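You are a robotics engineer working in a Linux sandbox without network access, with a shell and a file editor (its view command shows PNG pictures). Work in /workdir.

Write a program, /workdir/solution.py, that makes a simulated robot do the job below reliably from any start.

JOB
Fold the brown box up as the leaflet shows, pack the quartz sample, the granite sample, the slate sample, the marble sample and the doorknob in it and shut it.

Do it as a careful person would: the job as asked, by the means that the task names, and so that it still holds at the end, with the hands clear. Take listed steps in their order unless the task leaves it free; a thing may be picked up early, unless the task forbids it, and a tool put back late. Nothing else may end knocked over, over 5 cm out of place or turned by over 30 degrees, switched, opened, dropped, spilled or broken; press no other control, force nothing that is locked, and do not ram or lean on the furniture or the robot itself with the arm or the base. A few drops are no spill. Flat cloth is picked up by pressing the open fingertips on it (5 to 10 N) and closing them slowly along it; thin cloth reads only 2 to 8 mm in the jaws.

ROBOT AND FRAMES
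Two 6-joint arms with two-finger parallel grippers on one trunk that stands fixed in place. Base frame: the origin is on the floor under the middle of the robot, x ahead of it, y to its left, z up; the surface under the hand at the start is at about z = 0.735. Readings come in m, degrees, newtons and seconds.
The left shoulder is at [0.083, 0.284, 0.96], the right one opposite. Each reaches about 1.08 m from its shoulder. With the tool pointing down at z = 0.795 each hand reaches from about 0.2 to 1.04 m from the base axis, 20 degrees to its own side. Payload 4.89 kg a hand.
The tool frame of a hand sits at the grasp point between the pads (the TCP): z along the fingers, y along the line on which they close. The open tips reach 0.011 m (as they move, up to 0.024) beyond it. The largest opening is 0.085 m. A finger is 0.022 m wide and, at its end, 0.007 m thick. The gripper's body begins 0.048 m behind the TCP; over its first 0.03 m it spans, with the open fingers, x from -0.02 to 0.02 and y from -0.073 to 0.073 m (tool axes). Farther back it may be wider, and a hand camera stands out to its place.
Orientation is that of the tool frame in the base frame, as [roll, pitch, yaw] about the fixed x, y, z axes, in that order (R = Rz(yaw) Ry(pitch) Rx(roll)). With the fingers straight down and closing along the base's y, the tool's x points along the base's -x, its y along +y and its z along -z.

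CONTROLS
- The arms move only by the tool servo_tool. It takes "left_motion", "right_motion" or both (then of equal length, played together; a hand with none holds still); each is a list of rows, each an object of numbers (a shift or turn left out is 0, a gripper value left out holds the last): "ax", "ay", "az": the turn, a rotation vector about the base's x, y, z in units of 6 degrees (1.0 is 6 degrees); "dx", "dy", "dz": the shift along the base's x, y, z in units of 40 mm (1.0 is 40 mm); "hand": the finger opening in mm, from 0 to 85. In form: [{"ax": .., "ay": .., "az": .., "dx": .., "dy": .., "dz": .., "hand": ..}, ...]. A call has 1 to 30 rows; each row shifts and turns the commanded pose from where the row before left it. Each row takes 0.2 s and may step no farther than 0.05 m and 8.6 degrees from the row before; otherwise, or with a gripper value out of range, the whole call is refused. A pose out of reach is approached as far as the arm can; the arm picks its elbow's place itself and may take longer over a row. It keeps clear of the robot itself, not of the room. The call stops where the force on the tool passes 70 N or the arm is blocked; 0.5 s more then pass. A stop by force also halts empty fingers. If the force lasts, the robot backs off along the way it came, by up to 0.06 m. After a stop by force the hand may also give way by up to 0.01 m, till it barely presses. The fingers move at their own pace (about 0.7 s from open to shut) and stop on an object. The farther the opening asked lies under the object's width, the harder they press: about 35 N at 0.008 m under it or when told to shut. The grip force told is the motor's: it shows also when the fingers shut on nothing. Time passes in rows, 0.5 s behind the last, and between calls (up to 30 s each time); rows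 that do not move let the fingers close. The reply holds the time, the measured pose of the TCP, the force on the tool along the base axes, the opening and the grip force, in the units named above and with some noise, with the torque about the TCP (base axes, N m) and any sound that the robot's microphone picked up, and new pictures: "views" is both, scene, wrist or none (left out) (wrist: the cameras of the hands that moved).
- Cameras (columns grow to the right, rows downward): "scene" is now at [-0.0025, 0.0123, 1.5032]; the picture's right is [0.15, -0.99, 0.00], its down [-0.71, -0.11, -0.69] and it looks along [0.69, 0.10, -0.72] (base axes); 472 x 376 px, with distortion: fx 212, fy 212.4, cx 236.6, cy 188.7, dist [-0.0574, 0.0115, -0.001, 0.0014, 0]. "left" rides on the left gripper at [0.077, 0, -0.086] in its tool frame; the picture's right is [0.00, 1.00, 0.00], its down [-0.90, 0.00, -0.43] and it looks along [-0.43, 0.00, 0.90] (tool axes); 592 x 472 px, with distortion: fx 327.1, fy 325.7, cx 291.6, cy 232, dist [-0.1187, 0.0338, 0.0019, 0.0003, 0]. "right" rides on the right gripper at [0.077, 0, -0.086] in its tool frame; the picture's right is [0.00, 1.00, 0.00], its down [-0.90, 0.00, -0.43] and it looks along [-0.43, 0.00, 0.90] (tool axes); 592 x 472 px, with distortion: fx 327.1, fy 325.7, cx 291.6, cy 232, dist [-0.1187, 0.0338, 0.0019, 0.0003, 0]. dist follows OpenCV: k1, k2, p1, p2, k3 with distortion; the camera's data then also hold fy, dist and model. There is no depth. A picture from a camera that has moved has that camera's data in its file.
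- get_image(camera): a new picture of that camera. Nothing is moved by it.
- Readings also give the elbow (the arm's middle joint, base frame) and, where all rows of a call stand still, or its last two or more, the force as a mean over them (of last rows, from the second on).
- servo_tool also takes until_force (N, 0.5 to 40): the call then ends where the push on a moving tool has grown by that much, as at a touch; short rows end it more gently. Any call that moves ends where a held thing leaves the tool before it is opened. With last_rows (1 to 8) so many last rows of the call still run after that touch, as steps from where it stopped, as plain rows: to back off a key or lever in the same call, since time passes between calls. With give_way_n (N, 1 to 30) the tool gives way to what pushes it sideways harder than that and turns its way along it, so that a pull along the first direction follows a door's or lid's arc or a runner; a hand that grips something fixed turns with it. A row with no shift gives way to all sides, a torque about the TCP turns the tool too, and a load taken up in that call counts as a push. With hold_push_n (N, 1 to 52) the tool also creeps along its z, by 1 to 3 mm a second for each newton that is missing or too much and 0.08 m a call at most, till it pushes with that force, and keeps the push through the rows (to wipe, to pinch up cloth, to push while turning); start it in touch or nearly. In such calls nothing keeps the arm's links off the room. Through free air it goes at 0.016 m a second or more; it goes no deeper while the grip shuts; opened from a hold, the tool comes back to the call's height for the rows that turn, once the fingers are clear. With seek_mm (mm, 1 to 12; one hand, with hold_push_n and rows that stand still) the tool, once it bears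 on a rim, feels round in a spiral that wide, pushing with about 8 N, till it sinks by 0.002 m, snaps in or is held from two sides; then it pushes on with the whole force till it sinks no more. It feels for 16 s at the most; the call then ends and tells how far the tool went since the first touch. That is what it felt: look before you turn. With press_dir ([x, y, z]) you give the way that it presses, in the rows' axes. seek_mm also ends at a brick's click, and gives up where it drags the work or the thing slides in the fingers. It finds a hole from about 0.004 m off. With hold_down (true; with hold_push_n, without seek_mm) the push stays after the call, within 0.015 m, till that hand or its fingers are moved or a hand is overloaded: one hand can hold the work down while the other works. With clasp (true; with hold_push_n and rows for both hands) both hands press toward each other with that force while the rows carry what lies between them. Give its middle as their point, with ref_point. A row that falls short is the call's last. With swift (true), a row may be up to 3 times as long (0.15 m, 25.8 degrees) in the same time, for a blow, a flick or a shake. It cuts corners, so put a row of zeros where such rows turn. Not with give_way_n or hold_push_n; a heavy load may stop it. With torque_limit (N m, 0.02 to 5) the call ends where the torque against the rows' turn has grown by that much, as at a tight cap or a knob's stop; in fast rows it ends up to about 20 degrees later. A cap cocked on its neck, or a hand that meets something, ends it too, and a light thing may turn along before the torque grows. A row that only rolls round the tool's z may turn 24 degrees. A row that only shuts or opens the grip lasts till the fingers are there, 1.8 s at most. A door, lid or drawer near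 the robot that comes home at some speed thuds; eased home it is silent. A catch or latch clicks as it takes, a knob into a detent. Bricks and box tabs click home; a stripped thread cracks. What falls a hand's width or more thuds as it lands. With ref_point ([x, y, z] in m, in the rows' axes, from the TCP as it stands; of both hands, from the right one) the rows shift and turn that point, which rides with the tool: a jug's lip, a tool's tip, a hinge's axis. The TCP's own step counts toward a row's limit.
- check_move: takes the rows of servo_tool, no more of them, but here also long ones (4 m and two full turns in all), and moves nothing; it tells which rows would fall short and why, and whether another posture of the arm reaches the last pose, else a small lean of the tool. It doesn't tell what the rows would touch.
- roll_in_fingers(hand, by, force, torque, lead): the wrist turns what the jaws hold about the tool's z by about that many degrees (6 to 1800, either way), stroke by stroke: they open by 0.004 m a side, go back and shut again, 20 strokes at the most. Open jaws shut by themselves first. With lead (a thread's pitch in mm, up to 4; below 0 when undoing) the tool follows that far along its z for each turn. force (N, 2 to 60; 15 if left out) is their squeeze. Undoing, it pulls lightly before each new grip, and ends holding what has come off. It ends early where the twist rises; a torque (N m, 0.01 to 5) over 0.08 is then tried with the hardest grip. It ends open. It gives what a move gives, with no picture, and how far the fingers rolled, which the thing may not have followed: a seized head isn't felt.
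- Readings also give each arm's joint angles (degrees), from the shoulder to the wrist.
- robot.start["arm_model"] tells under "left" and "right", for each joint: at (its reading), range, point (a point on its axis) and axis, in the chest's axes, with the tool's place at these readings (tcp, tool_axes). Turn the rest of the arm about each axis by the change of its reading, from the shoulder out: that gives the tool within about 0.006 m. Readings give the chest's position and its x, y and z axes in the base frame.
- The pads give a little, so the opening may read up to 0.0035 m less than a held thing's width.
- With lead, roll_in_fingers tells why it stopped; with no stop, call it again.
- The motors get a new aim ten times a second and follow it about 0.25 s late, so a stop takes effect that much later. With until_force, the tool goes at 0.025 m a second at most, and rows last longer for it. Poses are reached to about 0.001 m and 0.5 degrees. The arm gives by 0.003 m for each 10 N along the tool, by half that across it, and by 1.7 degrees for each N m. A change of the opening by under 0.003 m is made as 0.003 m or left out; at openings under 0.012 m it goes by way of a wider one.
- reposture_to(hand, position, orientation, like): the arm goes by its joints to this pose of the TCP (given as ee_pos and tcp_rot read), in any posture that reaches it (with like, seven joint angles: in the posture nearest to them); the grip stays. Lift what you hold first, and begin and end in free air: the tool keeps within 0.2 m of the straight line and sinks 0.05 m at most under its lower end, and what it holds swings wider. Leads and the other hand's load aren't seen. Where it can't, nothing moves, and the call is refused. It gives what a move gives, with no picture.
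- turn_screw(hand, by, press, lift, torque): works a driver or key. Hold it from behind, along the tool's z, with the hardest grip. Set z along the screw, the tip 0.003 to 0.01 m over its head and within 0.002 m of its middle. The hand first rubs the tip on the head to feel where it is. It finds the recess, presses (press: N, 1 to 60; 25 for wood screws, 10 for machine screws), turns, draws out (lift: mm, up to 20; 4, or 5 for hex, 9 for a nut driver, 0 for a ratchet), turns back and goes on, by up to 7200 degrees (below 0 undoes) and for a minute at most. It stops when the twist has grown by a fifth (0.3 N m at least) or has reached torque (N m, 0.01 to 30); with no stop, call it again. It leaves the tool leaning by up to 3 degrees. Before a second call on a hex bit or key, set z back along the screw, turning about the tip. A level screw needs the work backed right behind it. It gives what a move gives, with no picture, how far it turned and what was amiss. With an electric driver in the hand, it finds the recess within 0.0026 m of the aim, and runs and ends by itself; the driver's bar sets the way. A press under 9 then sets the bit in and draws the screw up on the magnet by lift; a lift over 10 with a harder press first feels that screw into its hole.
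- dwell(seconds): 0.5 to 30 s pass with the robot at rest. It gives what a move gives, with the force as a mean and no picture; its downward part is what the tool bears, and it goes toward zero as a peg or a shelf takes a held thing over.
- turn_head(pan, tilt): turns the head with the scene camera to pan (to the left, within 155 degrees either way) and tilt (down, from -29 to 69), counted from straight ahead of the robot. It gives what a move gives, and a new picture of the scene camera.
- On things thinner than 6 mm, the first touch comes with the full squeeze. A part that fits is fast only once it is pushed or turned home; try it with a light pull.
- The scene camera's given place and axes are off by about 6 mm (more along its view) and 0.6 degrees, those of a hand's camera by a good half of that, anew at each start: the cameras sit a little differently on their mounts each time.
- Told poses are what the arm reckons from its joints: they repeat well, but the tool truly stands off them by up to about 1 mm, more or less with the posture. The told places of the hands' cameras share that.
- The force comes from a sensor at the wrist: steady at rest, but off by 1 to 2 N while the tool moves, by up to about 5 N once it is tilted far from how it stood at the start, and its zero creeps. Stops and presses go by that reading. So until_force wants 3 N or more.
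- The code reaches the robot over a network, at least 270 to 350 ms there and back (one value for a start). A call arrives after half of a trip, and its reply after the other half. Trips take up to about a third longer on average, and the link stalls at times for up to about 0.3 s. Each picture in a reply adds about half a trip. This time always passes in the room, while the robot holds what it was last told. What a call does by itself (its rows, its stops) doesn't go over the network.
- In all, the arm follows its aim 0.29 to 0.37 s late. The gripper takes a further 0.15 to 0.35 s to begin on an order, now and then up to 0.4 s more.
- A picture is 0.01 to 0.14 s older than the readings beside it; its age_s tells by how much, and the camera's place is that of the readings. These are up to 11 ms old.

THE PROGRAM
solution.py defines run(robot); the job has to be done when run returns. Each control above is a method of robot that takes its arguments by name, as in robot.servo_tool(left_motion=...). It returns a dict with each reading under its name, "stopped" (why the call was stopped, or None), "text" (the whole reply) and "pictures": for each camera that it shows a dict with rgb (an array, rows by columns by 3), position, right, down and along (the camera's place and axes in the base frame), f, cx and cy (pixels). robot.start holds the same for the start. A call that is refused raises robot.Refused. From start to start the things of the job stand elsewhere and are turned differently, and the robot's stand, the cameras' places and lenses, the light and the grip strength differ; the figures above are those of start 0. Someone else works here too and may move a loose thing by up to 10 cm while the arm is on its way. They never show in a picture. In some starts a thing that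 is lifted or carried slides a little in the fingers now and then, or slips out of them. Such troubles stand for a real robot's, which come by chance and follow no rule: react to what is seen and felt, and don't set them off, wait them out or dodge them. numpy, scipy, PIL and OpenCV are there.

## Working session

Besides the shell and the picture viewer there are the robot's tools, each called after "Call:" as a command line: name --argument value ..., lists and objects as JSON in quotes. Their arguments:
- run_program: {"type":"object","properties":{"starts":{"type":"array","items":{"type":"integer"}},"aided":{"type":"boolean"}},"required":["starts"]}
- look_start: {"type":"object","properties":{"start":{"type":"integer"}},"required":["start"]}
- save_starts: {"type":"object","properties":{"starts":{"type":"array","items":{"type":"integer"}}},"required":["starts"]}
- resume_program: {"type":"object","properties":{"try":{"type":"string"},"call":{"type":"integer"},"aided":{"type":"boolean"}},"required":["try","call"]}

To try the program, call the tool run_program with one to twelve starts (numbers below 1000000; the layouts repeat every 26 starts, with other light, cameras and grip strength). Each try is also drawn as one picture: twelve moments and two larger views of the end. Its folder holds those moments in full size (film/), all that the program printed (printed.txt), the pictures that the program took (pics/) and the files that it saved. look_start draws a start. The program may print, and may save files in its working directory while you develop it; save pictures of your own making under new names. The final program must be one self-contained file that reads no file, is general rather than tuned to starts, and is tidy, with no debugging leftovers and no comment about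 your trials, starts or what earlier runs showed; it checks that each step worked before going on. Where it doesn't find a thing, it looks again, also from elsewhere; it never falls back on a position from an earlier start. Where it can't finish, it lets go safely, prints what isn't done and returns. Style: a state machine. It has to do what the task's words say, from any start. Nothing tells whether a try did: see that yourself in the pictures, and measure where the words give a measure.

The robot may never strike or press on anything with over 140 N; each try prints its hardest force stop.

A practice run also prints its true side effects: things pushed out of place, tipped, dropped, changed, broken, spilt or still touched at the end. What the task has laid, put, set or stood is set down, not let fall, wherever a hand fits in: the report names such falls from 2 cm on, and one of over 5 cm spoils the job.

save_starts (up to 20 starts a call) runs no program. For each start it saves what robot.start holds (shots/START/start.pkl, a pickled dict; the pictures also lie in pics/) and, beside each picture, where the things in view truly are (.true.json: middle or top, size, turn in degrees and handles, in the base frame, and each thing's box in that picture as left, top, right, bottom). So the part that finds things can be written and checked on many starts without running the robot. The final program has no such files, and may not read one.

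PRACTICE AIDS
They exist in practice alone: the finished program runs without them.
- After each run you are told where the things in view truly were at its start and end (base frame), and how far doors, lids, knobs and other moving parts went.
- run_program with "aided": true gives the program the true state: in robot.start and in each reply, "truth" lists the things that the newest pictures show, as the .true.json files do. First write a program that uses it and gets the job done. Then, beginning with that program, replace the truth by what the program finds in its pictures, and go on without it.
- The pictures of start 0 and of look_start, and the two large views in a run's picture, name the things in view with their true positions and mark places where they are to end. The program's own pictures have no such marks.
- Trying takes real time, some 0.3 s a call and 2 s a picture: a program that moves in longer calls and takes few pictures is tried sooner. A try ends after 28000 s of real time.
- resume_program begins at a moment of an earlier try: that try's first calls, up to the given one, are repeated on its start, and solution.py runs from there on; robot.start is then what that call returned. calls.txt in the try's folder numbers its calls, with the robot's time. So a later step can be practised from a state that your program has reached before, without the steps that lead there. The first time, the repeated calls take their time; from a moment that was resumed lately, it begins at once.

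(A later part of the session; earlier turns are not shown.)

Call:
run_program --starts '[62,88,114,100,126,152,102,128]' --aided true

```text
start 62: the program ran to its end; ended at 126 s after 65 calls; force stops 0; side effects: sample box is still touched; child tee is still touched; picture: runs/049_start62/film.png
truly, at the start (base frame, m): brown box middle [0.869, 0.236, 0.738], turned -5.0 degrees; quartz sample middle [0.77, -0.091, 0.753], turned -90.0 degrees; brown box inside top [0.869, 0.237, 0.74], turned -5.0 degrees; granite sample middle [0.77, -0.023, 0.753], turned -90.0 degrees; slate sample middle [0.856, -0.091, 0.753], turned -90.0 degrees; marble sample middle [0.856, -0.023, 0.753], turned -90.0 degrees; doorknob middle [0.932, -0.057, 0.754], turned -90.0 degrees; brown box left side middle [0.768, 0.245, 0.737], turned to 0.2 degrees (shut 90.0, open 0.0); brown box left front ear middle [0.759, 0.138, 0.737], turned to 0.5 degrees (shut 90.0, open 0.0); brown box left back ear middle [0.779, 0.35, 0.738], turned to -0.0 degrees (shut 90.0, open 0.0); brown box front wall middle [0.859, 0.13, 0.738], turned to 0.3 degrees (shut 90.0, open 0.0); brown box wall top middle [0.856, 0.103, 0.737], turned to 0.0 degrees (shut 90.0, open 0.0); brown box inner wall middle [0.854, 0.076, 0.737], turned to 0.0 degrees (shut 90.0, open 0.0); brown box back wall middle [0.879, 0.341, 0.739], turned to -0.7 degrees (shut 90.0, open 0.0); brown box left lid wing middle [0.798, 0.453, 0.737], turned to 0.0 degrees (shut 90.0, open 0.0); blue swatch board middle [0.85, -0.057, 0.739], turned -90.0 degrees
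truly, at the end (base frame, m): brown box middle [0.875, 0.236, 0.736], turned -8.0 degrees; quartz sample middle [0.77, -0.091, 0.753], turned -90.0 degrees; brown box inside top [0.875, 0.238, 0.738], turned -8.0 degrees; granite sample middle [0.77, -0.023, 0.753], turned -90.0 degrees; marble sample middle [0.856, -0.023, 0.753], turned -90.0 degrees; doorknob middle [0.932, -0.057, 0.754], turned -90.0 degrees; brown box right lid wing middle [0.994, 0.425, 0.774], turned to 3.0 degrees (shut 90.0, open 0.0); brown box left side middle [0.775, 0.251, 0.737], turned to 0.8 degrees (shut 90.0, open 0.0); brown box lid middle [0.904, 0.435, 0.772], turned to 7.1 degrees (shut 90.0, open 0.0); brown box front wall middle [0.86, 0.131, 0.737], turned to 0.3 degrees (shut 90.0, open 0.0); brown box lid flap middle [0.917, 0.525, 0.804], turned to 0.0 degrees (shut 90.0, open 0.0); brown box left front ear middle [0.76, 0.144, 0.737], turned to 0.5 degrees (shut 90.0, open 0.0); brown box wall top middle [0.856, 0.104, 0.737], turned to 0.0 degrees (shut 90.0, open 0.0); brown box back wall middle [0.89, 0.34, 0.742], turned to 12.2 degrees (shut 90.0, open 0.0); brown box right back ear middle [0.989, 0.326, 0.743], turned to 0.3 degrees (shut 90.0, open 0.0); brown box right side middle [0.974, 0.222, 0.743], turned to 15.8 degrees (shut 90.0, open 0.0)
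truly, parts that move: brown box left side turns from 90 (shut) to 0 (open) degrees: 0.2 at the start, 0.2 to 0.8 on the way, 0.8 at the end; brown box left front ear turns from 90 (shut) to 0 (open) degrees: 0.5 at the start, 0.5 to 0.5 on the way, 0.5 at the end; brown box left back ear turns from 90 (shut) to 0 (open) degrees: -0 at the start, -0 to -0 on the way, 0 at the end; brown box front wall turns from 90 (shut) to 0 (open) degrees: 0.3 at the start, 0.3 to 0.4 on the way, 0.3 at the end; brown box wall top turns from 90 (shut) to 0 (open) degrees: 0 at the start, 0 to 0 on the way, 0 at the end; brown box inner wall turns from 90 (shut) to 0 (open) degrees: 0 at the start, 0 to 0 on the way, 0 at the end; brown box back wall turns from 90 (shut) to 0 (open) degrees: -0.7 at the start, -0.7 to 12.2 on the way, 12.2 at the end; brown box left lid wing turns from 90 (shut) to 0 (open) degrees: 0 at the start, 0 to 0 on the way, 0 at the end
END t126 n65 B=12 lid=7 {}

start 88: the program ran to its end; ended at 140 s after 71 calls; force stops 0; side effects: child tee was pushed out of place; picture: runs/049_start88/film.png
truly, at the start (base frame, m): brown box middle [0.869, 0.236, 0.738], turned -5.0 degrees; quartz sample middle [0.77, -0.091, 0.753], turned -90.0 degrees; brown box inside top [0.869, 0.237, 0.74], turned -5.0 degrees; granite sample middle [0.77, -0.023, 0.753], turned -90.0 degrees; slate sample middle [0.856, -0.091, 0.753], turned -90.0 degrees; marble sample middle [0.856, -0.023, 0.753], turned -90.0 degrees; doorknob middle [0.932, -0.057, 0.754], turned -90.0 degrees; brown box left back ear middle [0.779, 0.35, 0.738], turned to -0.0 degrees (shut 90.0, open 0.0); brown box left lid wing middle [0.798, 0.453, 0.737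], turned to 0.0 degrees (shut 90.0, open 0.0); brown box left side middle [0.768, 0.245, 0.737], turned to 0.2 degrees (shut 90.0, open 0.0); brown box back wall middle [0.879, 0.341, 0.739], turned to -0.7 degrees (shut 90.0, open 0.0); brown box lid middle [0.888, 0.441, 0.738], turned to -0.3 degrees (shut 90.0, open 0.0); blue swatch board middle [0.85, -0.057, 0.739], turned -90.0 degrees; brown box left front ear middle [0.759, 0.138, 0.737], turned to 0.5 degrees (shut 90.0, open 0.0); brown box lid flap middle [0.897, 0.537, 0.737], turned to 0.0 degrees (shut 90.0, open 0.0); brown box right back ear middle [0.979, 0.331, 0.742], turned to 2.0 degrees (shut 90.0, open 0.0)
truly, at the end (base frame, m): brown box middle [0.84, 0.241, 0.739], turned -3.0 degrees; quartz sample middle [0.77, -0.091, 0.753], turned -90.0 degrees; brown box inside top [0.84, 0.243, 0.74], turned -3.0 degrees; granite sample middle [0.77, -0.023, 0.753], turned -90.0 degrees; slate sample middle [0.856, -0.091, 0.753], turned -90.0 degrees; marble sample middle [0.856, -0.023, 0.753], turned -90.0 degrees; doorknob middle [0.932, -0.057, 0.754], turned -90.0 degrees; brown box front wall middle [0.835, 0.136, 0.738], turned to 1.1 degrees (shut 90.0, open 0.0); brown box wall top middle [0.834, 0.108, 0.738], turned to 0.2 degrees (shut 90.0, open 0.0); brown box inner wall middle [0.832, 0.081, 0.738], turned to 0.1 degrees (shut 90.0, open 0.0); brown box left front ear middle [0.734, 0.139, 0.737], turned to 1.3 degrees (shut 90.0, open 0.0); brown box right front ear middle [0.935, 0.13, 0.74], turned to 1.3 degrees (shut 90.0, open 0.0); brown box left side middle [0.739, 0.246, 0.738], turned to 0.9 degrees (shut 90.0, open 0.0); brown box right side middle [0.94, 0.237, 0.741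], turned to 1.8 degrees (shut 90.0, open 0.0); blue swatch board middle [0.85, -0.057, 0.739], turned -90.0 degrees; brown box back wall middle [0.844, 0.347, 0.739], turned to -1.5 degrees (shut 90.0, open 0.0)
truly, parts that move: brown box left back ear turns from 90 (shut) to 0 (open) degrees: -0 at the start, -0 to 0.5 on the way, 0.4 at the end; brown box left lid wing turns from 90 (shut) to 0 (open) degrees: 0 at the start, 0 to 0.3 on the way, 0.3 at the end; brown box left side turns from 90 (shut) to 0 (open) degrees: 0.2 at the start, 0.2 to 1 on the way, 0.9 at the end; brown box back wall turns from 90 (shut) to 0 (open) degrees: -0.7 at the start, -1.6 to 1.9 on the way, -1.5 at the end; brown box lid turns from 90 (shut) to 0 (open) degrees: -0.3 at the start, -0.3 to 8.8 on the way, 0.1 at the end; brown box left front ear turns from 90 (shut) to 0 (open) degrees: 0.5 at the start, 0.5 to 1.4 on the way, 1.3 at the end; brown box lid flap turns from 90 (shut) to 0 (open) degrees: 0 at the start, 0 to 1 on the way, 1 at the end; brown box right back ear turns from 90 (shut) to 0 (open) degrees: 2 at the start, -0.7 to 2.8 on the way, 1.5 at the end
END t140 n71  {}

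start 114: the program ran to its end; ended at 156 s after 79 calls; force stops 1, the hardest at 70 N; side effects: none; picture: runs/049_start114/film.png
truly, at the start (base frame, m): brown box middle [0.869, 0.236, 0.738], turned -5.0 degrees; quartz sample middle [0.77, -0.091, 0.753], turned -90.0 degrees; brown box inside top [0.869, 0.237, 0.74], turned -5.0 degrees; granite sample middle [0.77, -0.023, 0.753], turned -90.0 degrees; slate sample middle [0.856, -0.091, 0.753], turned -90.0 degrees; marble sample middle [0.856, -0.023, 0.753], turned -90.0 degrees; doorknob middle [0.932, -0.057, 0.754], turned -90.0 degrees; brown box left side middle [0.768, 0.245, 0.737], turned to 0.2 degrees (shut 90.0, open 0.0); brown box left front ear middle [0.759, 0.138, 0.737], turned to 0.5 degrees (shut 90.0, open 0.0); brown box left back ear middle [0.779, 0.35, 0.738], turned to -0.0 degrees (shut 90.0, open 0.0); brown box front wall middle [0.859, 0.13, 0.738], turned to 0.3 degrees (shut 90.0, open 0.0); blue swatch board middle [0.85, -0.057, 0.739], turned -90.0 degrees; brown box wall top middle [0.856, 0.103, 0.737], turned to 0.0 degrees (shut 90.0, open 0.0); brown box inner wall middle [0.854, 0.076, 0.737], turned to 0.0 degrees (shut 90.0, open 0.0); brown box left lid wing middle [0.798, 0.453, 0.737], turned to 0.0 degrees (shut 90.0, open 0.0); brown box back wall middle [0.879, 0.341, 0.739], turned to -0.7 degrees (shut 90.0, open 0.0)
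truly, at the end (base frame, m): brown box middle [0.839, 0.252, 0.738], turned -2.0 degrees; quartz sample middle [0.77, -0.091, 0.753], turned -90.0 degrees; brown box inside top [0.839, 0.253, 0.739], turned -2.0 degrees; granite sample middle [0.77, -0.023, 0.753], turned -90.0 degrees; slate sample middle [0.856, -0.091, 0.753], turned -90.0 degrees; marble sample middle [0.856, -0.023, 0.753], turned -90.0 degrees; doorknob middle [0.932, -0.057, 0.754], turned -90.0 degrees; brown box wall top middle [0.835, 0.119, 0.738], turned to 1.1 degrees (shut 90.0, open 0.0); brown box front wall middle [0.836, 0.146, 0.738], turned to 0.7 degrees (shut 90.0, open 0.0); brown box inner wall middle [0.834, 0.092, 0.739], turned to 0.4 degrees (shut 90.0, open 0.0); brown box left front ear middle [0.735, 0.148, 0.737], turned to 0.9 degrees (shut 90.0, open 0.0); brown box right front ear middle [0.936, 0.141, 0.74], turned to 1.0 degrees (shut 90.0, open 0.0); brown box left side middle [0.738, 0.255, 0.737], turned to 1.2 degrees (shut 90.0, open 0.0); brown box right side middle [0.94, 0.248, 0.74], turned to 1.8 degrees (shut 90.0, open 0.0); blue swatch board middle [0.85, -0.057, 0.739], turned -90.0 degrees; brown box back wall middle [0.842, 0.357, 0.738], turned to 0.2 degrees (shut 90.0, open 0.0)
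truly, parts that move: brown box left side turns from 90 (shut) to 0 (open) degrees: 0.2 at the start, 0.2 to 1.4 on the way, 1.2 at the end; brown box left front ear turns from 90 (shut) to 0 (open) degrees: 0.5 at the start, 0.5 to 1 on the way, 0.9 at the end; brown box left back ear turns from 90 (shut) to 0 (open) degrees: -0 at the start, -0 to -0 on the way, -0 at the end; brown box front wall turns from 90 (shut) to 0 (open) degrees: 0.3 at the start, 0.3 to 0.7 on the way, 0.7 at the end; brown box wall top turns from 90 (shut) to 0 (open) degrees: 0 at the start, 0 to 1.1 on the way, 1.1 at the end; brown box inner wall turns from 90 (shut) to 0 (open) degrees: 0 at the start, 0 to 0.4 on the way, 0.4 at the end; brown box left lid wing turns from 90 (shut) to 0 (open) degrees: 0 at the start, 0 to 0 on the way, 0 at the end; brown box back wall turns from 90 (shut) to 0 (open) degrees: -0.7 at the start, -1.9 to 15.2 on the way, 0.2 at the end
Trouble while trying to free_blank: stopped in row 2 (right hand): the force on the tool passed its limit at 70 N (the readings are from after the stop); the commanded pose is now the measured one
END t155 n79  {}

start 100: the program ran to its end; ended at 139 s after 69 calls; force stops 0; side effects: sample box is still touched; child tee is still touched; picture: runs/049_start100/film.png
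truly, at the start (base frame, m): brown box middle [0.815, 0.239, 0.738], turned -11.0 degrees; quartz sample middle [0.715, -0.111, 0.753], turned -84.0 degrees; brown box inside top [0.816, 0.241, 0.74], turned -11.0 degrees; granite sample middle [0.708, -0.044, 0.753], turned -84.0 degrees; slate sample middle [0.801, -0.102, 0.753], turned -84.0 degrees; marble sample middle [0.794, -0.034, 0.753], turned -84.0 degrees; doorknob middle [0.873, -0.06, 0.754], turned -84.0 degrees; brown box left side middle [0.717, 0.259, 0.737], turned to 0.2 degrees (shut 90.0, open 0.0); brown box left back ear middle [0.737, 0.362, 0.739], turned to -0.0 degrees (shut 90.0, open 0.0); brown box left front ear middle [0.696, 0.154, 0.737], turned to 0.6 degrees (shut 90.0, open 0.0); blue swatch board middle [0.791, -0.069, 0.739], turned -84.0 degrees; brown box left lid wing middle [0.768, 0.462, 0.737], turned to -0.0 degrees (shut 90.0, open 0.0); brown box back wall middle [0.836, 0.343, 0.739], turned to -0.9 degrees (shut 90.0, open 0.0); brown box front wall middle [0.795, 0.135, 0.737], turned to 0.4 degrees (shut 90.0, open 0.0); brown box wall top middle [0.789, 0.109, 0.737], turned to 0.1 degrees (shut 90.0, open 0.0); brown box inner wall middle [0.784, 0.082, 0.737], turned to 0.1 degrees (shut 90.0, open 0.0)
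truly, at the end (base frame, m): brown box middle [0.819, 0.24, 0.736], turned -12.0 degrees; brown box inside top [0.82, 0.242, 0.738], turned -12.0 degrees; granite sample middle [0.708, -0.044, 0.753], turned -84.0 degrees; marble sample middle [0.794, -0.034, 0.753], turned -84.0 degrees; doorknob middle [0.873, -0.06, 0.754], turned -84.0 degrees; brown box right lid wing middle [0.949, 0.415, 0.788], turned to 0.3 degrees (shut 90.0, open 0.0); brown box left side middle [0.721, 0.261, 0.737], turned to 0.6 degrees (shut 90.0, open 0.0); brown box front wall middle [0.797, 0.137, 0.737], turned to 0.3 degrees (shut 90.0, open 0.0); small blue t-shirt middle [1.013, 0.36, 0.766], its own corners (two of the hem, then the upper outer ends) [[0.949, 0.299, 0.749], [1.006, 0.306, 0.736], [1.094, 0.3, 0.739], [0.983, 0.412, 0.799]], the middle of its top edge [1.082, 0.433, 0.743], 21% lying open; brown box left front ear middle [0.698, 0.156, 0.737], turned to 0.6 degrees (shut 90.0, open 0.0); brown box lid middle [0.86, 0.432, 0.787], turned to 5.7 degrees (shut 90.0, open 0.0); brown box wall top middle [0.791, 0.11, 0.737], turned to 0.1 degrees (shut 90.0, open 0.0); brown box lid flap middle [0.878, 0.516, 0.828], turned to 0.0 degrees (shut 90.0, open 0.0); brown box back wall middle [0.841, 0.342, 0.745], turned to 20.2 degrees (shut 90.0, open 0.0); brown box right side middle [0.917, 0.219, 0.74], turned to 8.3 degrees (shut 90.0, open 0.0); brown box right back ear middle [0.939, 0.322, 0.74], turned to 0.3 degrees (shut 90.0, open 0.0)
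truly, parts that move: brown box left side turns from 90 (shut) to 0 (open) degrees: 0.2 at the start, 0.2 to 0.6 on the way, 0.6 at the end; brown box left back ear turns from 90 (shut) to 0 (open) degrees: -0 at the start, -0 to 0.1 on the way, 0.1 at the end; brown box left front ear turns from 90 (shut) to 0 (open) degrees: 0.6 at the start, 0.6 to 0.6 on the way, 0.6 at the end; brown box left lid wing turns from 90 (shut) to 0 (open) degrees: -0 at the start, -0 to -0 on the way, -0 at the end; brown box back wall turns from 90 (shut) to 0 (open) degrees: -0.9 at the start, -0.9 to 20.6 on the way, 20.2 at the end; brown box front wall turns from 90 (shut) to 0 (open) degrees: 0.4 at the start, 0.3 to 0.5 on the way, 0.3 at the end; brown box wall top turns from 90 (shut) to 0 (open) degrees: 0.1 at the start, 0.1 to 0.1 on the way, 0.1 at the end; brown box inner wall turns from 90 (shut) to 0 (open) degrees: 0.1 at the start, 0.1 to 0.1 on the way, 0.1 at the end
END t138 n69 B=20 lid=6 {}

start 126: the program ran to its end; ended at 124 s after 63 calls; force stops 0; side effects: sample box is still touched; child tee is still touched; picture: runs/049_start126/film.png
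truly, at the start (base frame, m): brown box middle [0.815, 0.239, 0.738], turned -11.0 degrees; quartz sample middle [0.715, -0.111, 0.753], turned -84.0 degrees; brown box inside top [0.816, 0.241, 0.74], turned -11.0 degrees; granite sample middle [0.708, -0.044, 0.753], turned -84.0 degrees; slate sample middle [0.801, -0.102, 0.753], turned -84.0 degrees; marble sample middle [0.794, -0.034, 0.753], turned -84.0 degrees; doorknob middle [0.873, -0.06, 0.754], turned -84.0 degrees; brown box left side middle [0.717, 0.259, 0.737], turned to 0.2 degrees (shut 90.0, open 0.0); brown box left front ear middle [0.696, 0.154, 0.737], turned to 0.6 degrees (shut 90.0, open 0.0); brown box left back ear middle [0.737, 0.362, 0.739], turned to -0.0 degrees (shut 90.0, open 0.0); brown box front wall middle [0.795, 0.135, 0.737], turned to 0.4 degrees (shut 90.0, open 0.0); brown box wall top middle [0.789, 0.109, 0.737], turned to 0.1 degrees (shut 90.0, open 0.0); brown box inner wall middle [0.784, 0.082, 0.737], turned to 0.1 degrees (shut 90.0, open 0.0); brown box back wall middle [0.836, 0.343, 0.739], turned to -0.9 degrees (shut 90.0, open 0.0); brown box right side middle [0.914, 0.22, 0.739], turned to 0.3 degrees (shut 90.0, open 0.0); brown box right front ear middle [0.893, 0.114, 0.738], turned to -0.1 degrees (shut 90.0, open 0.0)
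truly, at the end (base frame, m): brown box middle [0.829, 0.239, 0.736], turned -17.0 degrees; quartz sample middle [0.715, -0.111, 0.753], turned -84.0 degrees; brown box inside top [0.829, 0.241, 0.738], turned -17.0 degrees; granite sample middle [0.708, -0.044, 0.753], turned -84.0 degrees; slate sample middle [0.801, -0.102, 0.753], turned -84.0 degrees; marble sample middle [0.794, -0.034, 0.753], turned -84.0 degrees; doorknob middle [0.873, -0.06, 0.754], turned -84.0 degrees; brown box right lid wing middle [0.976, 0.408, 0.771], turned to -1.2 degrees (shut 90.0, open 0.0); brown box left side middle [0.733, 0.269, 0.737], turned to 0.9 degrees (shut 90.0, open 0.0); brown box front wall middle [0.797, 0.138, 0.737], turned to 0.7 degrees (shut 90.0, open 0.0); small blue t-shirt middle [1.044, 0.376, 0.767], its own corners (two of the hem, then the upper outer ends) [[0.958, 0.307, 0.746], [1.021, 0.286, 0.736], [1.101, 0.319, 0.736], [1.012, 0.456, 0.79]], the middle of its top edge [1.112, 0.424, 0.742], 21% lying open; brown box left front ear middle [0.701, 0.167, 0.737], turned to 0.6 degrees (shut 90.0, open 0.0); brown box lid flap middle [0.916, 0.519, 0.799], turned to -0.0 degrees (shut 90.0, open 0.0); brown box lid middle [0.889, 0.432, 0.77], turned to 3.4 degrees (shut 90.0, open 0.0); brown box wall top middle [0.789, 0.112, 0.737], turned to 0.1 degrees (shut 90.0, open 0.0); brown box back wall middle [0.86, 0.34, 0.742], turned to 13.7 degrees (shut 90.0, open 0.0)
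truly, parts that move: brown box left side turns from 90 (shut) to 0 (open) degrees: 0.2 at the start, 0.2 to 0.9 on the way, 0.9 at the end; brown box left front ear turns from 90 (shut) to 0 (open) degrees: 0.6 at the start, 0.6 to 0.6 on the way, 0.6 at the end; brown box left back ear turns from 90 (shut) to 0 (open) degrees: -0 at the start, -0 to -0 on the way, 0 at the end; brown box front wall turns from 90 (shut) to 0 (open) degrees: 0.4 at the start, 0.4 to 0.7 on the way, 0.7 at the end; brown box wall top turns from 90 (shut) to 0 (open) degrees: 0.1 at the start, 0.1 to 0.1 on the way, 0.1 at the end; brown box inner wall turns from 90 (shut) to 0 (open) degrees: 0.1 at the start, 0.1 to 0.1 on the way, 0.1 at the end; brown box back wall turns from 90 (shut) to 0 (open) degrees: -0.9 at the start, -0.9 to 18 on the way, 13.7 at the end; brown box right side turns from 90 (shut) to 0 (open) degrees: 0.3 at the start, 0.3 to 9.1 on the way, 4.5 at the end
END t124 n63 B=14 lid=3 {}

start 152: the program ran to its end; ended at 155 s after 83 calls; force stops 0; side effects: none; picture: runs/049_start152/film.png
truly, at the start (base frame, m): brown box middle [0.815, 0.239, 0.738], turned -11.0 degrees; quartz sample middle [0.715, -0.111, 0.753], turned -84.0 degrees; brown box inside top [0.816, 0.241, 0.74], turned -11.0 degrees; granite sample middle [0.708, -0.044, 0.753], turned -84.0 degrees; slate sample middle [0.801, -0.102, 0.753], turned -84.0 degrees; marble sample middle [0.794, -0.034, 0.753], turned -84.0 degrees; doorknob middle [0.873, -0.06, 0.754], turned -84.0 degrees; brown box left side middle [0.717, 0.259, 0.737], turned to 0.2 degrees (shut 90.0, open 0.0); brown box left front ear middle [0.696, 0.154, 0.737], turned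 to 0.6 degrees (shut 90.0, open 0.0); brown box left back ear middle [0.737, 0.362, 0.739], turned to -0.0 degrees (shut 90.0, open 0.0); brown box front wall middle [0.795, 0.135, 0.737], turned to 0.4 degrees (shut 90.0, open 0.0); brown box wall top middle [0.789, 0.109, 0.737], turned to 0.1 degrees (shut 90.0, open 0.0); blue swatch board middle [0.791, -0.069, 0.739], turned -84.0 degrees; brown box inner wall middle [0.784, 0.082, 0.737], turned to 0.1 degrees (shut 90.0, open 0.0); brown box back wall middle [0.836, 0.343, 0.739], turned to -0.9 degrees (shut 90.0, open 0.0); brown box left lid wing middle [0.768, 0.462, 0.737], turned to -0.0 degrees (shut 90.0, open 0.0)
truly, at the end (base frame, m): brown box middle [0.79, 0.247, 0.737], turned -18.0 degrees; quartz sample middle [0.715, -0.111, 0.753], turned -84.0 degrees; brown box inside top [0.79, 0.249, 0.739], turned -18.0 degrees; granite sample middle [0.708, -0.044, 0.753], turned -84.0 degrees; slate sample middle [0.801, -0.102, 0.753], turned -84.0 degrees; marble sample middle [0.794, -0.034, 0.753], turned -84.0 degrees; doorknob middle [0.873, -0.06, 0.754], turned -84.0 degrees; brown box front wall middle [0.758, 0.146, 0.737], turned to 0.3 degrees (shut 90.0, open 0.0); brown box wall top middle [0.749, 0.12, 0.737], turned to 0.7 degrees (shut 90.0, open 0.0); brown box inner wall middle [0.741, 0.094, 0.738], turned to 0.1 degrees (shut 90.0, open 0.0); brown box right front ear middle [0.853, 0.114, 0.739], turned to 0.2 degrees (shut 90.0, open 0.0); brown box left front ear middle [0.662, 0.175, 0.737], turned to 0.6 degrees (shut 90.0, open 0.0); brown box right side middle [0.886, 0.216, 0.739], turned to 1.7 degrees (shut 90.0, open 0.0); brown box left side middle [0.694, 0.278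, 0.737], turned to 0.7 degrees (shut 90.0, open 0.0); brown box back wall middle [0.822, 0.348, 0.738], turned to 2.7 degrees (shut 90.0, open 0.0); blue swatch board middle [0.791, -0.069, 0.739], turned -84.0 degrees
truly, parts that move: brown box left side turns from 90 (shut) to 0 (open) degrees: 0.2 at the start, 0.2 to 0.7 on the way, 0.7 at the end; brown box left front ear turns from 90 (shut) to 0 (open) degrees: 0.6 at the start, 0.6 to 0.6 on the way, 0.6 at the end; brown box left back ear turns from 90 (shut) to 0 (open) degrees: -0 at the start, -0 to 0.1 on the way, 0.1 at the end; brown box front wall turns from 90 (shut) to 0 (open) degrees: 0.4 at the start, 0 to 0.8 on the way, 0.3 at the end; brown box wall top turns from 90 (shut) to 0 (open) degrees: 0.1 at the start, 0.1 to 0.7 on the way, 0.7 at the end; brown box inner wall turns from 90 (shut) to 0 (open) degrees: 0.1 at the start, 0.1 to 0.1 on the way, 0.1 at the end; brown box back wall turns from 90 (shut) to 0 (open) degrees: -0.9 at the start, -0.9 to 19.9 on the way, 2.7 at the end; brown box left lid wing turns from 90 (shut) to 0 (open) degrees: -0 at the start, -0 to 0.1 on the way, 0.1 at the end
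END t154 n83  {}

start 102: the program ran to its end; ended at 90 s after 48 calls; force stops 0; side effects: none; picture: runs/049_start102/film.png
truly, at the start (base frame, m): brown box middle [0.698, 0.205, 0.737], turned -31.0 degrees; quartz sample middle [0.647, -0.171, 0.753], turned -82.0 degrees; brown box inside top [0.698, 0.206, 0.738], turned -31.0 degrees; granite sample middle [0.637, -0.104, 0.753], turned -82.0 degrees; slate sample middle [0.732, -0.159, 0.753], turned -82.0 degrees; marble sample middle [0.722, -0.091, 0.753], turned -82.0 degrees; doorknob middle [0.802, -0.114, 0.754], turned -82.0 degrees; brown box left front ear middle [0.556, 0.163, 0.737], turned to 0.0 degrees (shut 90.0, open 0.0); brown box wall top middle [0.63, 0.09, 0.737], turned to 0.0 degrees (shut 90.0, open 0.0); brown box inner wall middle [0.616, 0.067, 0.737], turned to 0.0 degrees (shut 90.0, open 0.0); brown box front wall middle [0.644, 0.114, 0.737], turned to -0.0 degrees (shut 90.0, open 0.0); brown box left side middle [0.611, 0.256, 0.737], turned to 0.1 degrees (shut 90.0, open 0.0); brown box right front ear middle [0.73, 0.061, 0.737], turned to -0.0 degrees (shut 90.0, open 0.0); brown box left back ear middle [0.665, 0.346, 0.737], turned to 0.0 degrees (shut 90.0, open 0.0); brown box right side middle [0.784, 0.153, 0.737], turned to -0.0 degrees (shut 90.0, open 0.0); brown box back wall middle [0.751, 0.296, 0.737], turned to 0.5 degrees (shut 90.0, open 0.0)
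truly, at the end (base frame, m): brown box middle [0.679, 0.223, 0.737], turned -39.0 degrees; quartz sample middle [0.647, -0.171, 0.753], turned -82.0 degrees; brown box inside top [0.68, 0.224, 0.738], turned -39.0 degrees; granite sample middle [0.637, -0.104, 0.753], turned -82.0 degrees; slate sample middle [0.732, -0.159, 0.753], turned -82.0 degrees; marble sample middle [0.722, -0.091, 0.753], turned -82.0 degrees; brown box front wall middle [0.612, 0.141, 0.737], turned to 0.0 degrees (shut 90.0, open 0.0); brown box wall top middle [0.595, 0.12, 0.737], turned to 0.3 degrees (shut 90.0, open 0.0); brown box inner wall middle [0.578, 0.099, 0.737], turned to 0.0 degrees (shut 90.0, open 0.0); brown box left front ear middle [0.533, 0.203, 0.737], turned to 0.6 degrees (shut 90.0, open 0.0); brown box right front ear middle [0.689, 0.076, 0.737], turned to 0.1 degrees (shut 90.0, open 0.0); brown box left side middle [0.601, 0.286, 0.737], turned to 1.1 degrees (shut 90.0, open 0.0); brown box right side middle [0.757, 0.159, 0.737], turned to 0.2 degrees (shut 90.0, open 0.0); brown box back wall middle [0.746, 0.305, 0.737], turned to 0.3 degrees (shut 90.0, open 0.0); brown box left back ear middle [0.668, 0.368, 0.737], turned to 0.2 degrees (shut 90.0, open 0.0); brown box right back ear middle [0.823, 0.241, 0.737], turned to 0.2 degrees (shut 90.0, open 0.0)
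truly, parts that move: brown box left front ear turns from 90 (shut) to 0 (open) degrees: 0 at the start, 0 to 0.6 on the way, 0.6 at the end; brown box wall top turns from 90 (shut) to 0 (open) degrees: 0 at the start, 0 to 0.3 on the way, 0.3 at the end; brown box inner wall turns from 90 (shut) to 0 (open) degrees: 0 at the start, 0 to 0 on the way, 0 at the end; brown box front wall turns from 90 (shut) to 0 (open) degrees: -0 at the start, -0 to 0.6 on the way, 0 at the end; brown box left side turns from 90 (shut) to 0 (open) degrees: 0.1 at the start, 0.1 to 1.1 on the way, 1.1 at the end; brown box right front ear turns from 90 (shut) to 0 (open) degrees: -0 at the start, -0 to 0.1 on the way, 0.1 at the end; brown box left back ear turns from 90 (shut) to 0 (open) degrees: 0 at the start, 0 to 0.2 on the way, 0.2 at the end; brown box right side turns from 90 (shut) to 0 (open) degrees: -0 at the start, -0 to 0.2 on the way, 0.2 at the end
END t89 n48  {}

start 128: the program ran to its end; ended at 88 s after 45 calls; force stops 0; side effects: none; picture: runs/049_start128/film.png
truly, at the start (base frame, m): brown box middle [0.698, 0.205, 0.737], turned -31.0 degrees; quartz sample middle [0.647, -0.171, 0.753], turned -82.0 degrees; brown box inside top [0.698, 0.206, 0.738], turned -31.0 degrees; granite sample middle [0.637, -0.104, 0.753], turned -82.0 degrees; slate sample middle [0.732, -0.159, 0.753], turned -82.0 degrees; marble sample middle [0.722, -0.091, 0.753], turned -82.0 degrees; doorknob middle [0.802, -0.114, 0.754], turned -82.0 degrees; brown box back wall middle [0.751, 0.296, 0.737], turned to 0.5 degrees (shut 90.0, open 0.0); brown box left side middle [0.611, 0.256, 0.737], turned to 0.1 degrees (shut 90.0, open 0.0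); brown box left back ear middle [0.665, 0.346, 0.737], turned to 0.0 degrees (shut 90.0, open 0.0); brown box right side middle [0.784, 0.153, 0.737], turned to -0.0 degrees (shut 90.0, open 0.0); brown box right back ear middle [0.838, 0.244, 0.737], turned to -0.0 degrees (shut 90.0, open 0.0); brown box front wall middle [0.644, 0.114, 0.737], turned to -0.0 degrees (shut 90.0, open 0.0); brown box lid middle [0.802, 0.382, 0.738], turned to 0.4 degrees (shut 90.0, open 0.0); brown box left lid wing middle [0.726, 0.431, 0.738], turned to -0.0 degrees (shut 90.0, open 0.0); brown box left front ear middle [0.556, 0.163, 0.737], turned to 0.0 degrees (shut 90.0, open 0.0)
truly, at the end (base frame, m): brown box middle [0.682, 0.223, 0.737], turned -40.0 degrees; quartz sample middle [0.647, -0.171, 0.753], turned -82.0 degrees; brown box inside top [0.683, 0.224, 0.738], turned -40.0 degrees; granite sample middle [0.637, -0.104, 0.753], turned -82.0 degrees; slate sample middle [0.732, -0.159, 0.753], turned -82.0 degrees; marble sample middle [0.722, -0.091, 0.753], turned -82.0 degrees; brown box front wall middle [0.614, 0.142, 0.736], turned to 0.0 degrees (shut 90.0, open 0.0); brown box wall top middle [0.596, 0.121, 0.737], turned to 0.3 degrees (shut 90.0, open 0.0); brown box inner wall middle [0.579, 0.1, 0.737], turned to 0.0 degrees (shut 90.0, open 0.0); brown box right front ear middle [0.689, 0.076, 0.737], turned to 0.1 degrees (shut 90.0, open 0.0); brown box left front ear middle [0.536, 0.205, 0.737], turned to 0.4 degrees (shut 90.0, open 0.0); brown box right side middle [0.759, 0.158, 0.737], turned to 0.2 degrees (shut 90.0, open 0.0); brown box left side middle [0.605, 0.288, 0.737], turned to 1.1 degrees (shut 90.0, open 0.0); brown box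 back wall middle [0.75, 0.304, 0.737], turned to 0.7 degrees (shut 90.0, open 0.0); brown box right back ear middle [0.826, 0.239, 0.737], turned to 0.3 degrees (shut 90.0, open 0.0); brown box left back ear middle [0.673, 0.368, 0.737], turned to 0.1 degrees (shut 90.0, open 0.0)
truly, parts that move: brown box back wall turns from 90 (shut) to 0 (open) degrees: 0.5 at the start, -0 to 12.4 on the way, 0.7 at the end; brown box left side turns from 90 (shut) to 0 (open) degrees: 0.1 at the start, 0.1 to 1.1 on the way, 1.1 at the end; brown box left back ear turns from 90 (shut) to 0 (open) degrees: 0 at the start, 0 to 0.1 on the way, 0.1 at the end; brown box right side turns from 90 (shut) to 0 (open) degrees: -0 at the start, -0 to 0.3 on the way, 0.2 at the end; brown box right back ear turns from 90 (shut) to 0 (open) degrees: -0 at the start, -0 to 0.3 on the way, 0.3 at the end; brown box front wall turns from 90 (shut) to 0 (open) degrees: -0 at the start, -0 to 0.7 on the way, 0 at the end; brown box lid turns from 90 (shut) to 0 (open) degrees: 0.4 at the start, -3.1 to 5.3 on the way, 1.2 at the end; brown box left lid wing turns from 90 (shut) to 0 (open) degrees: -0 at the start, -0 to 0.3 on the way, 0.3 at the end
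END t87 n45  {}
```

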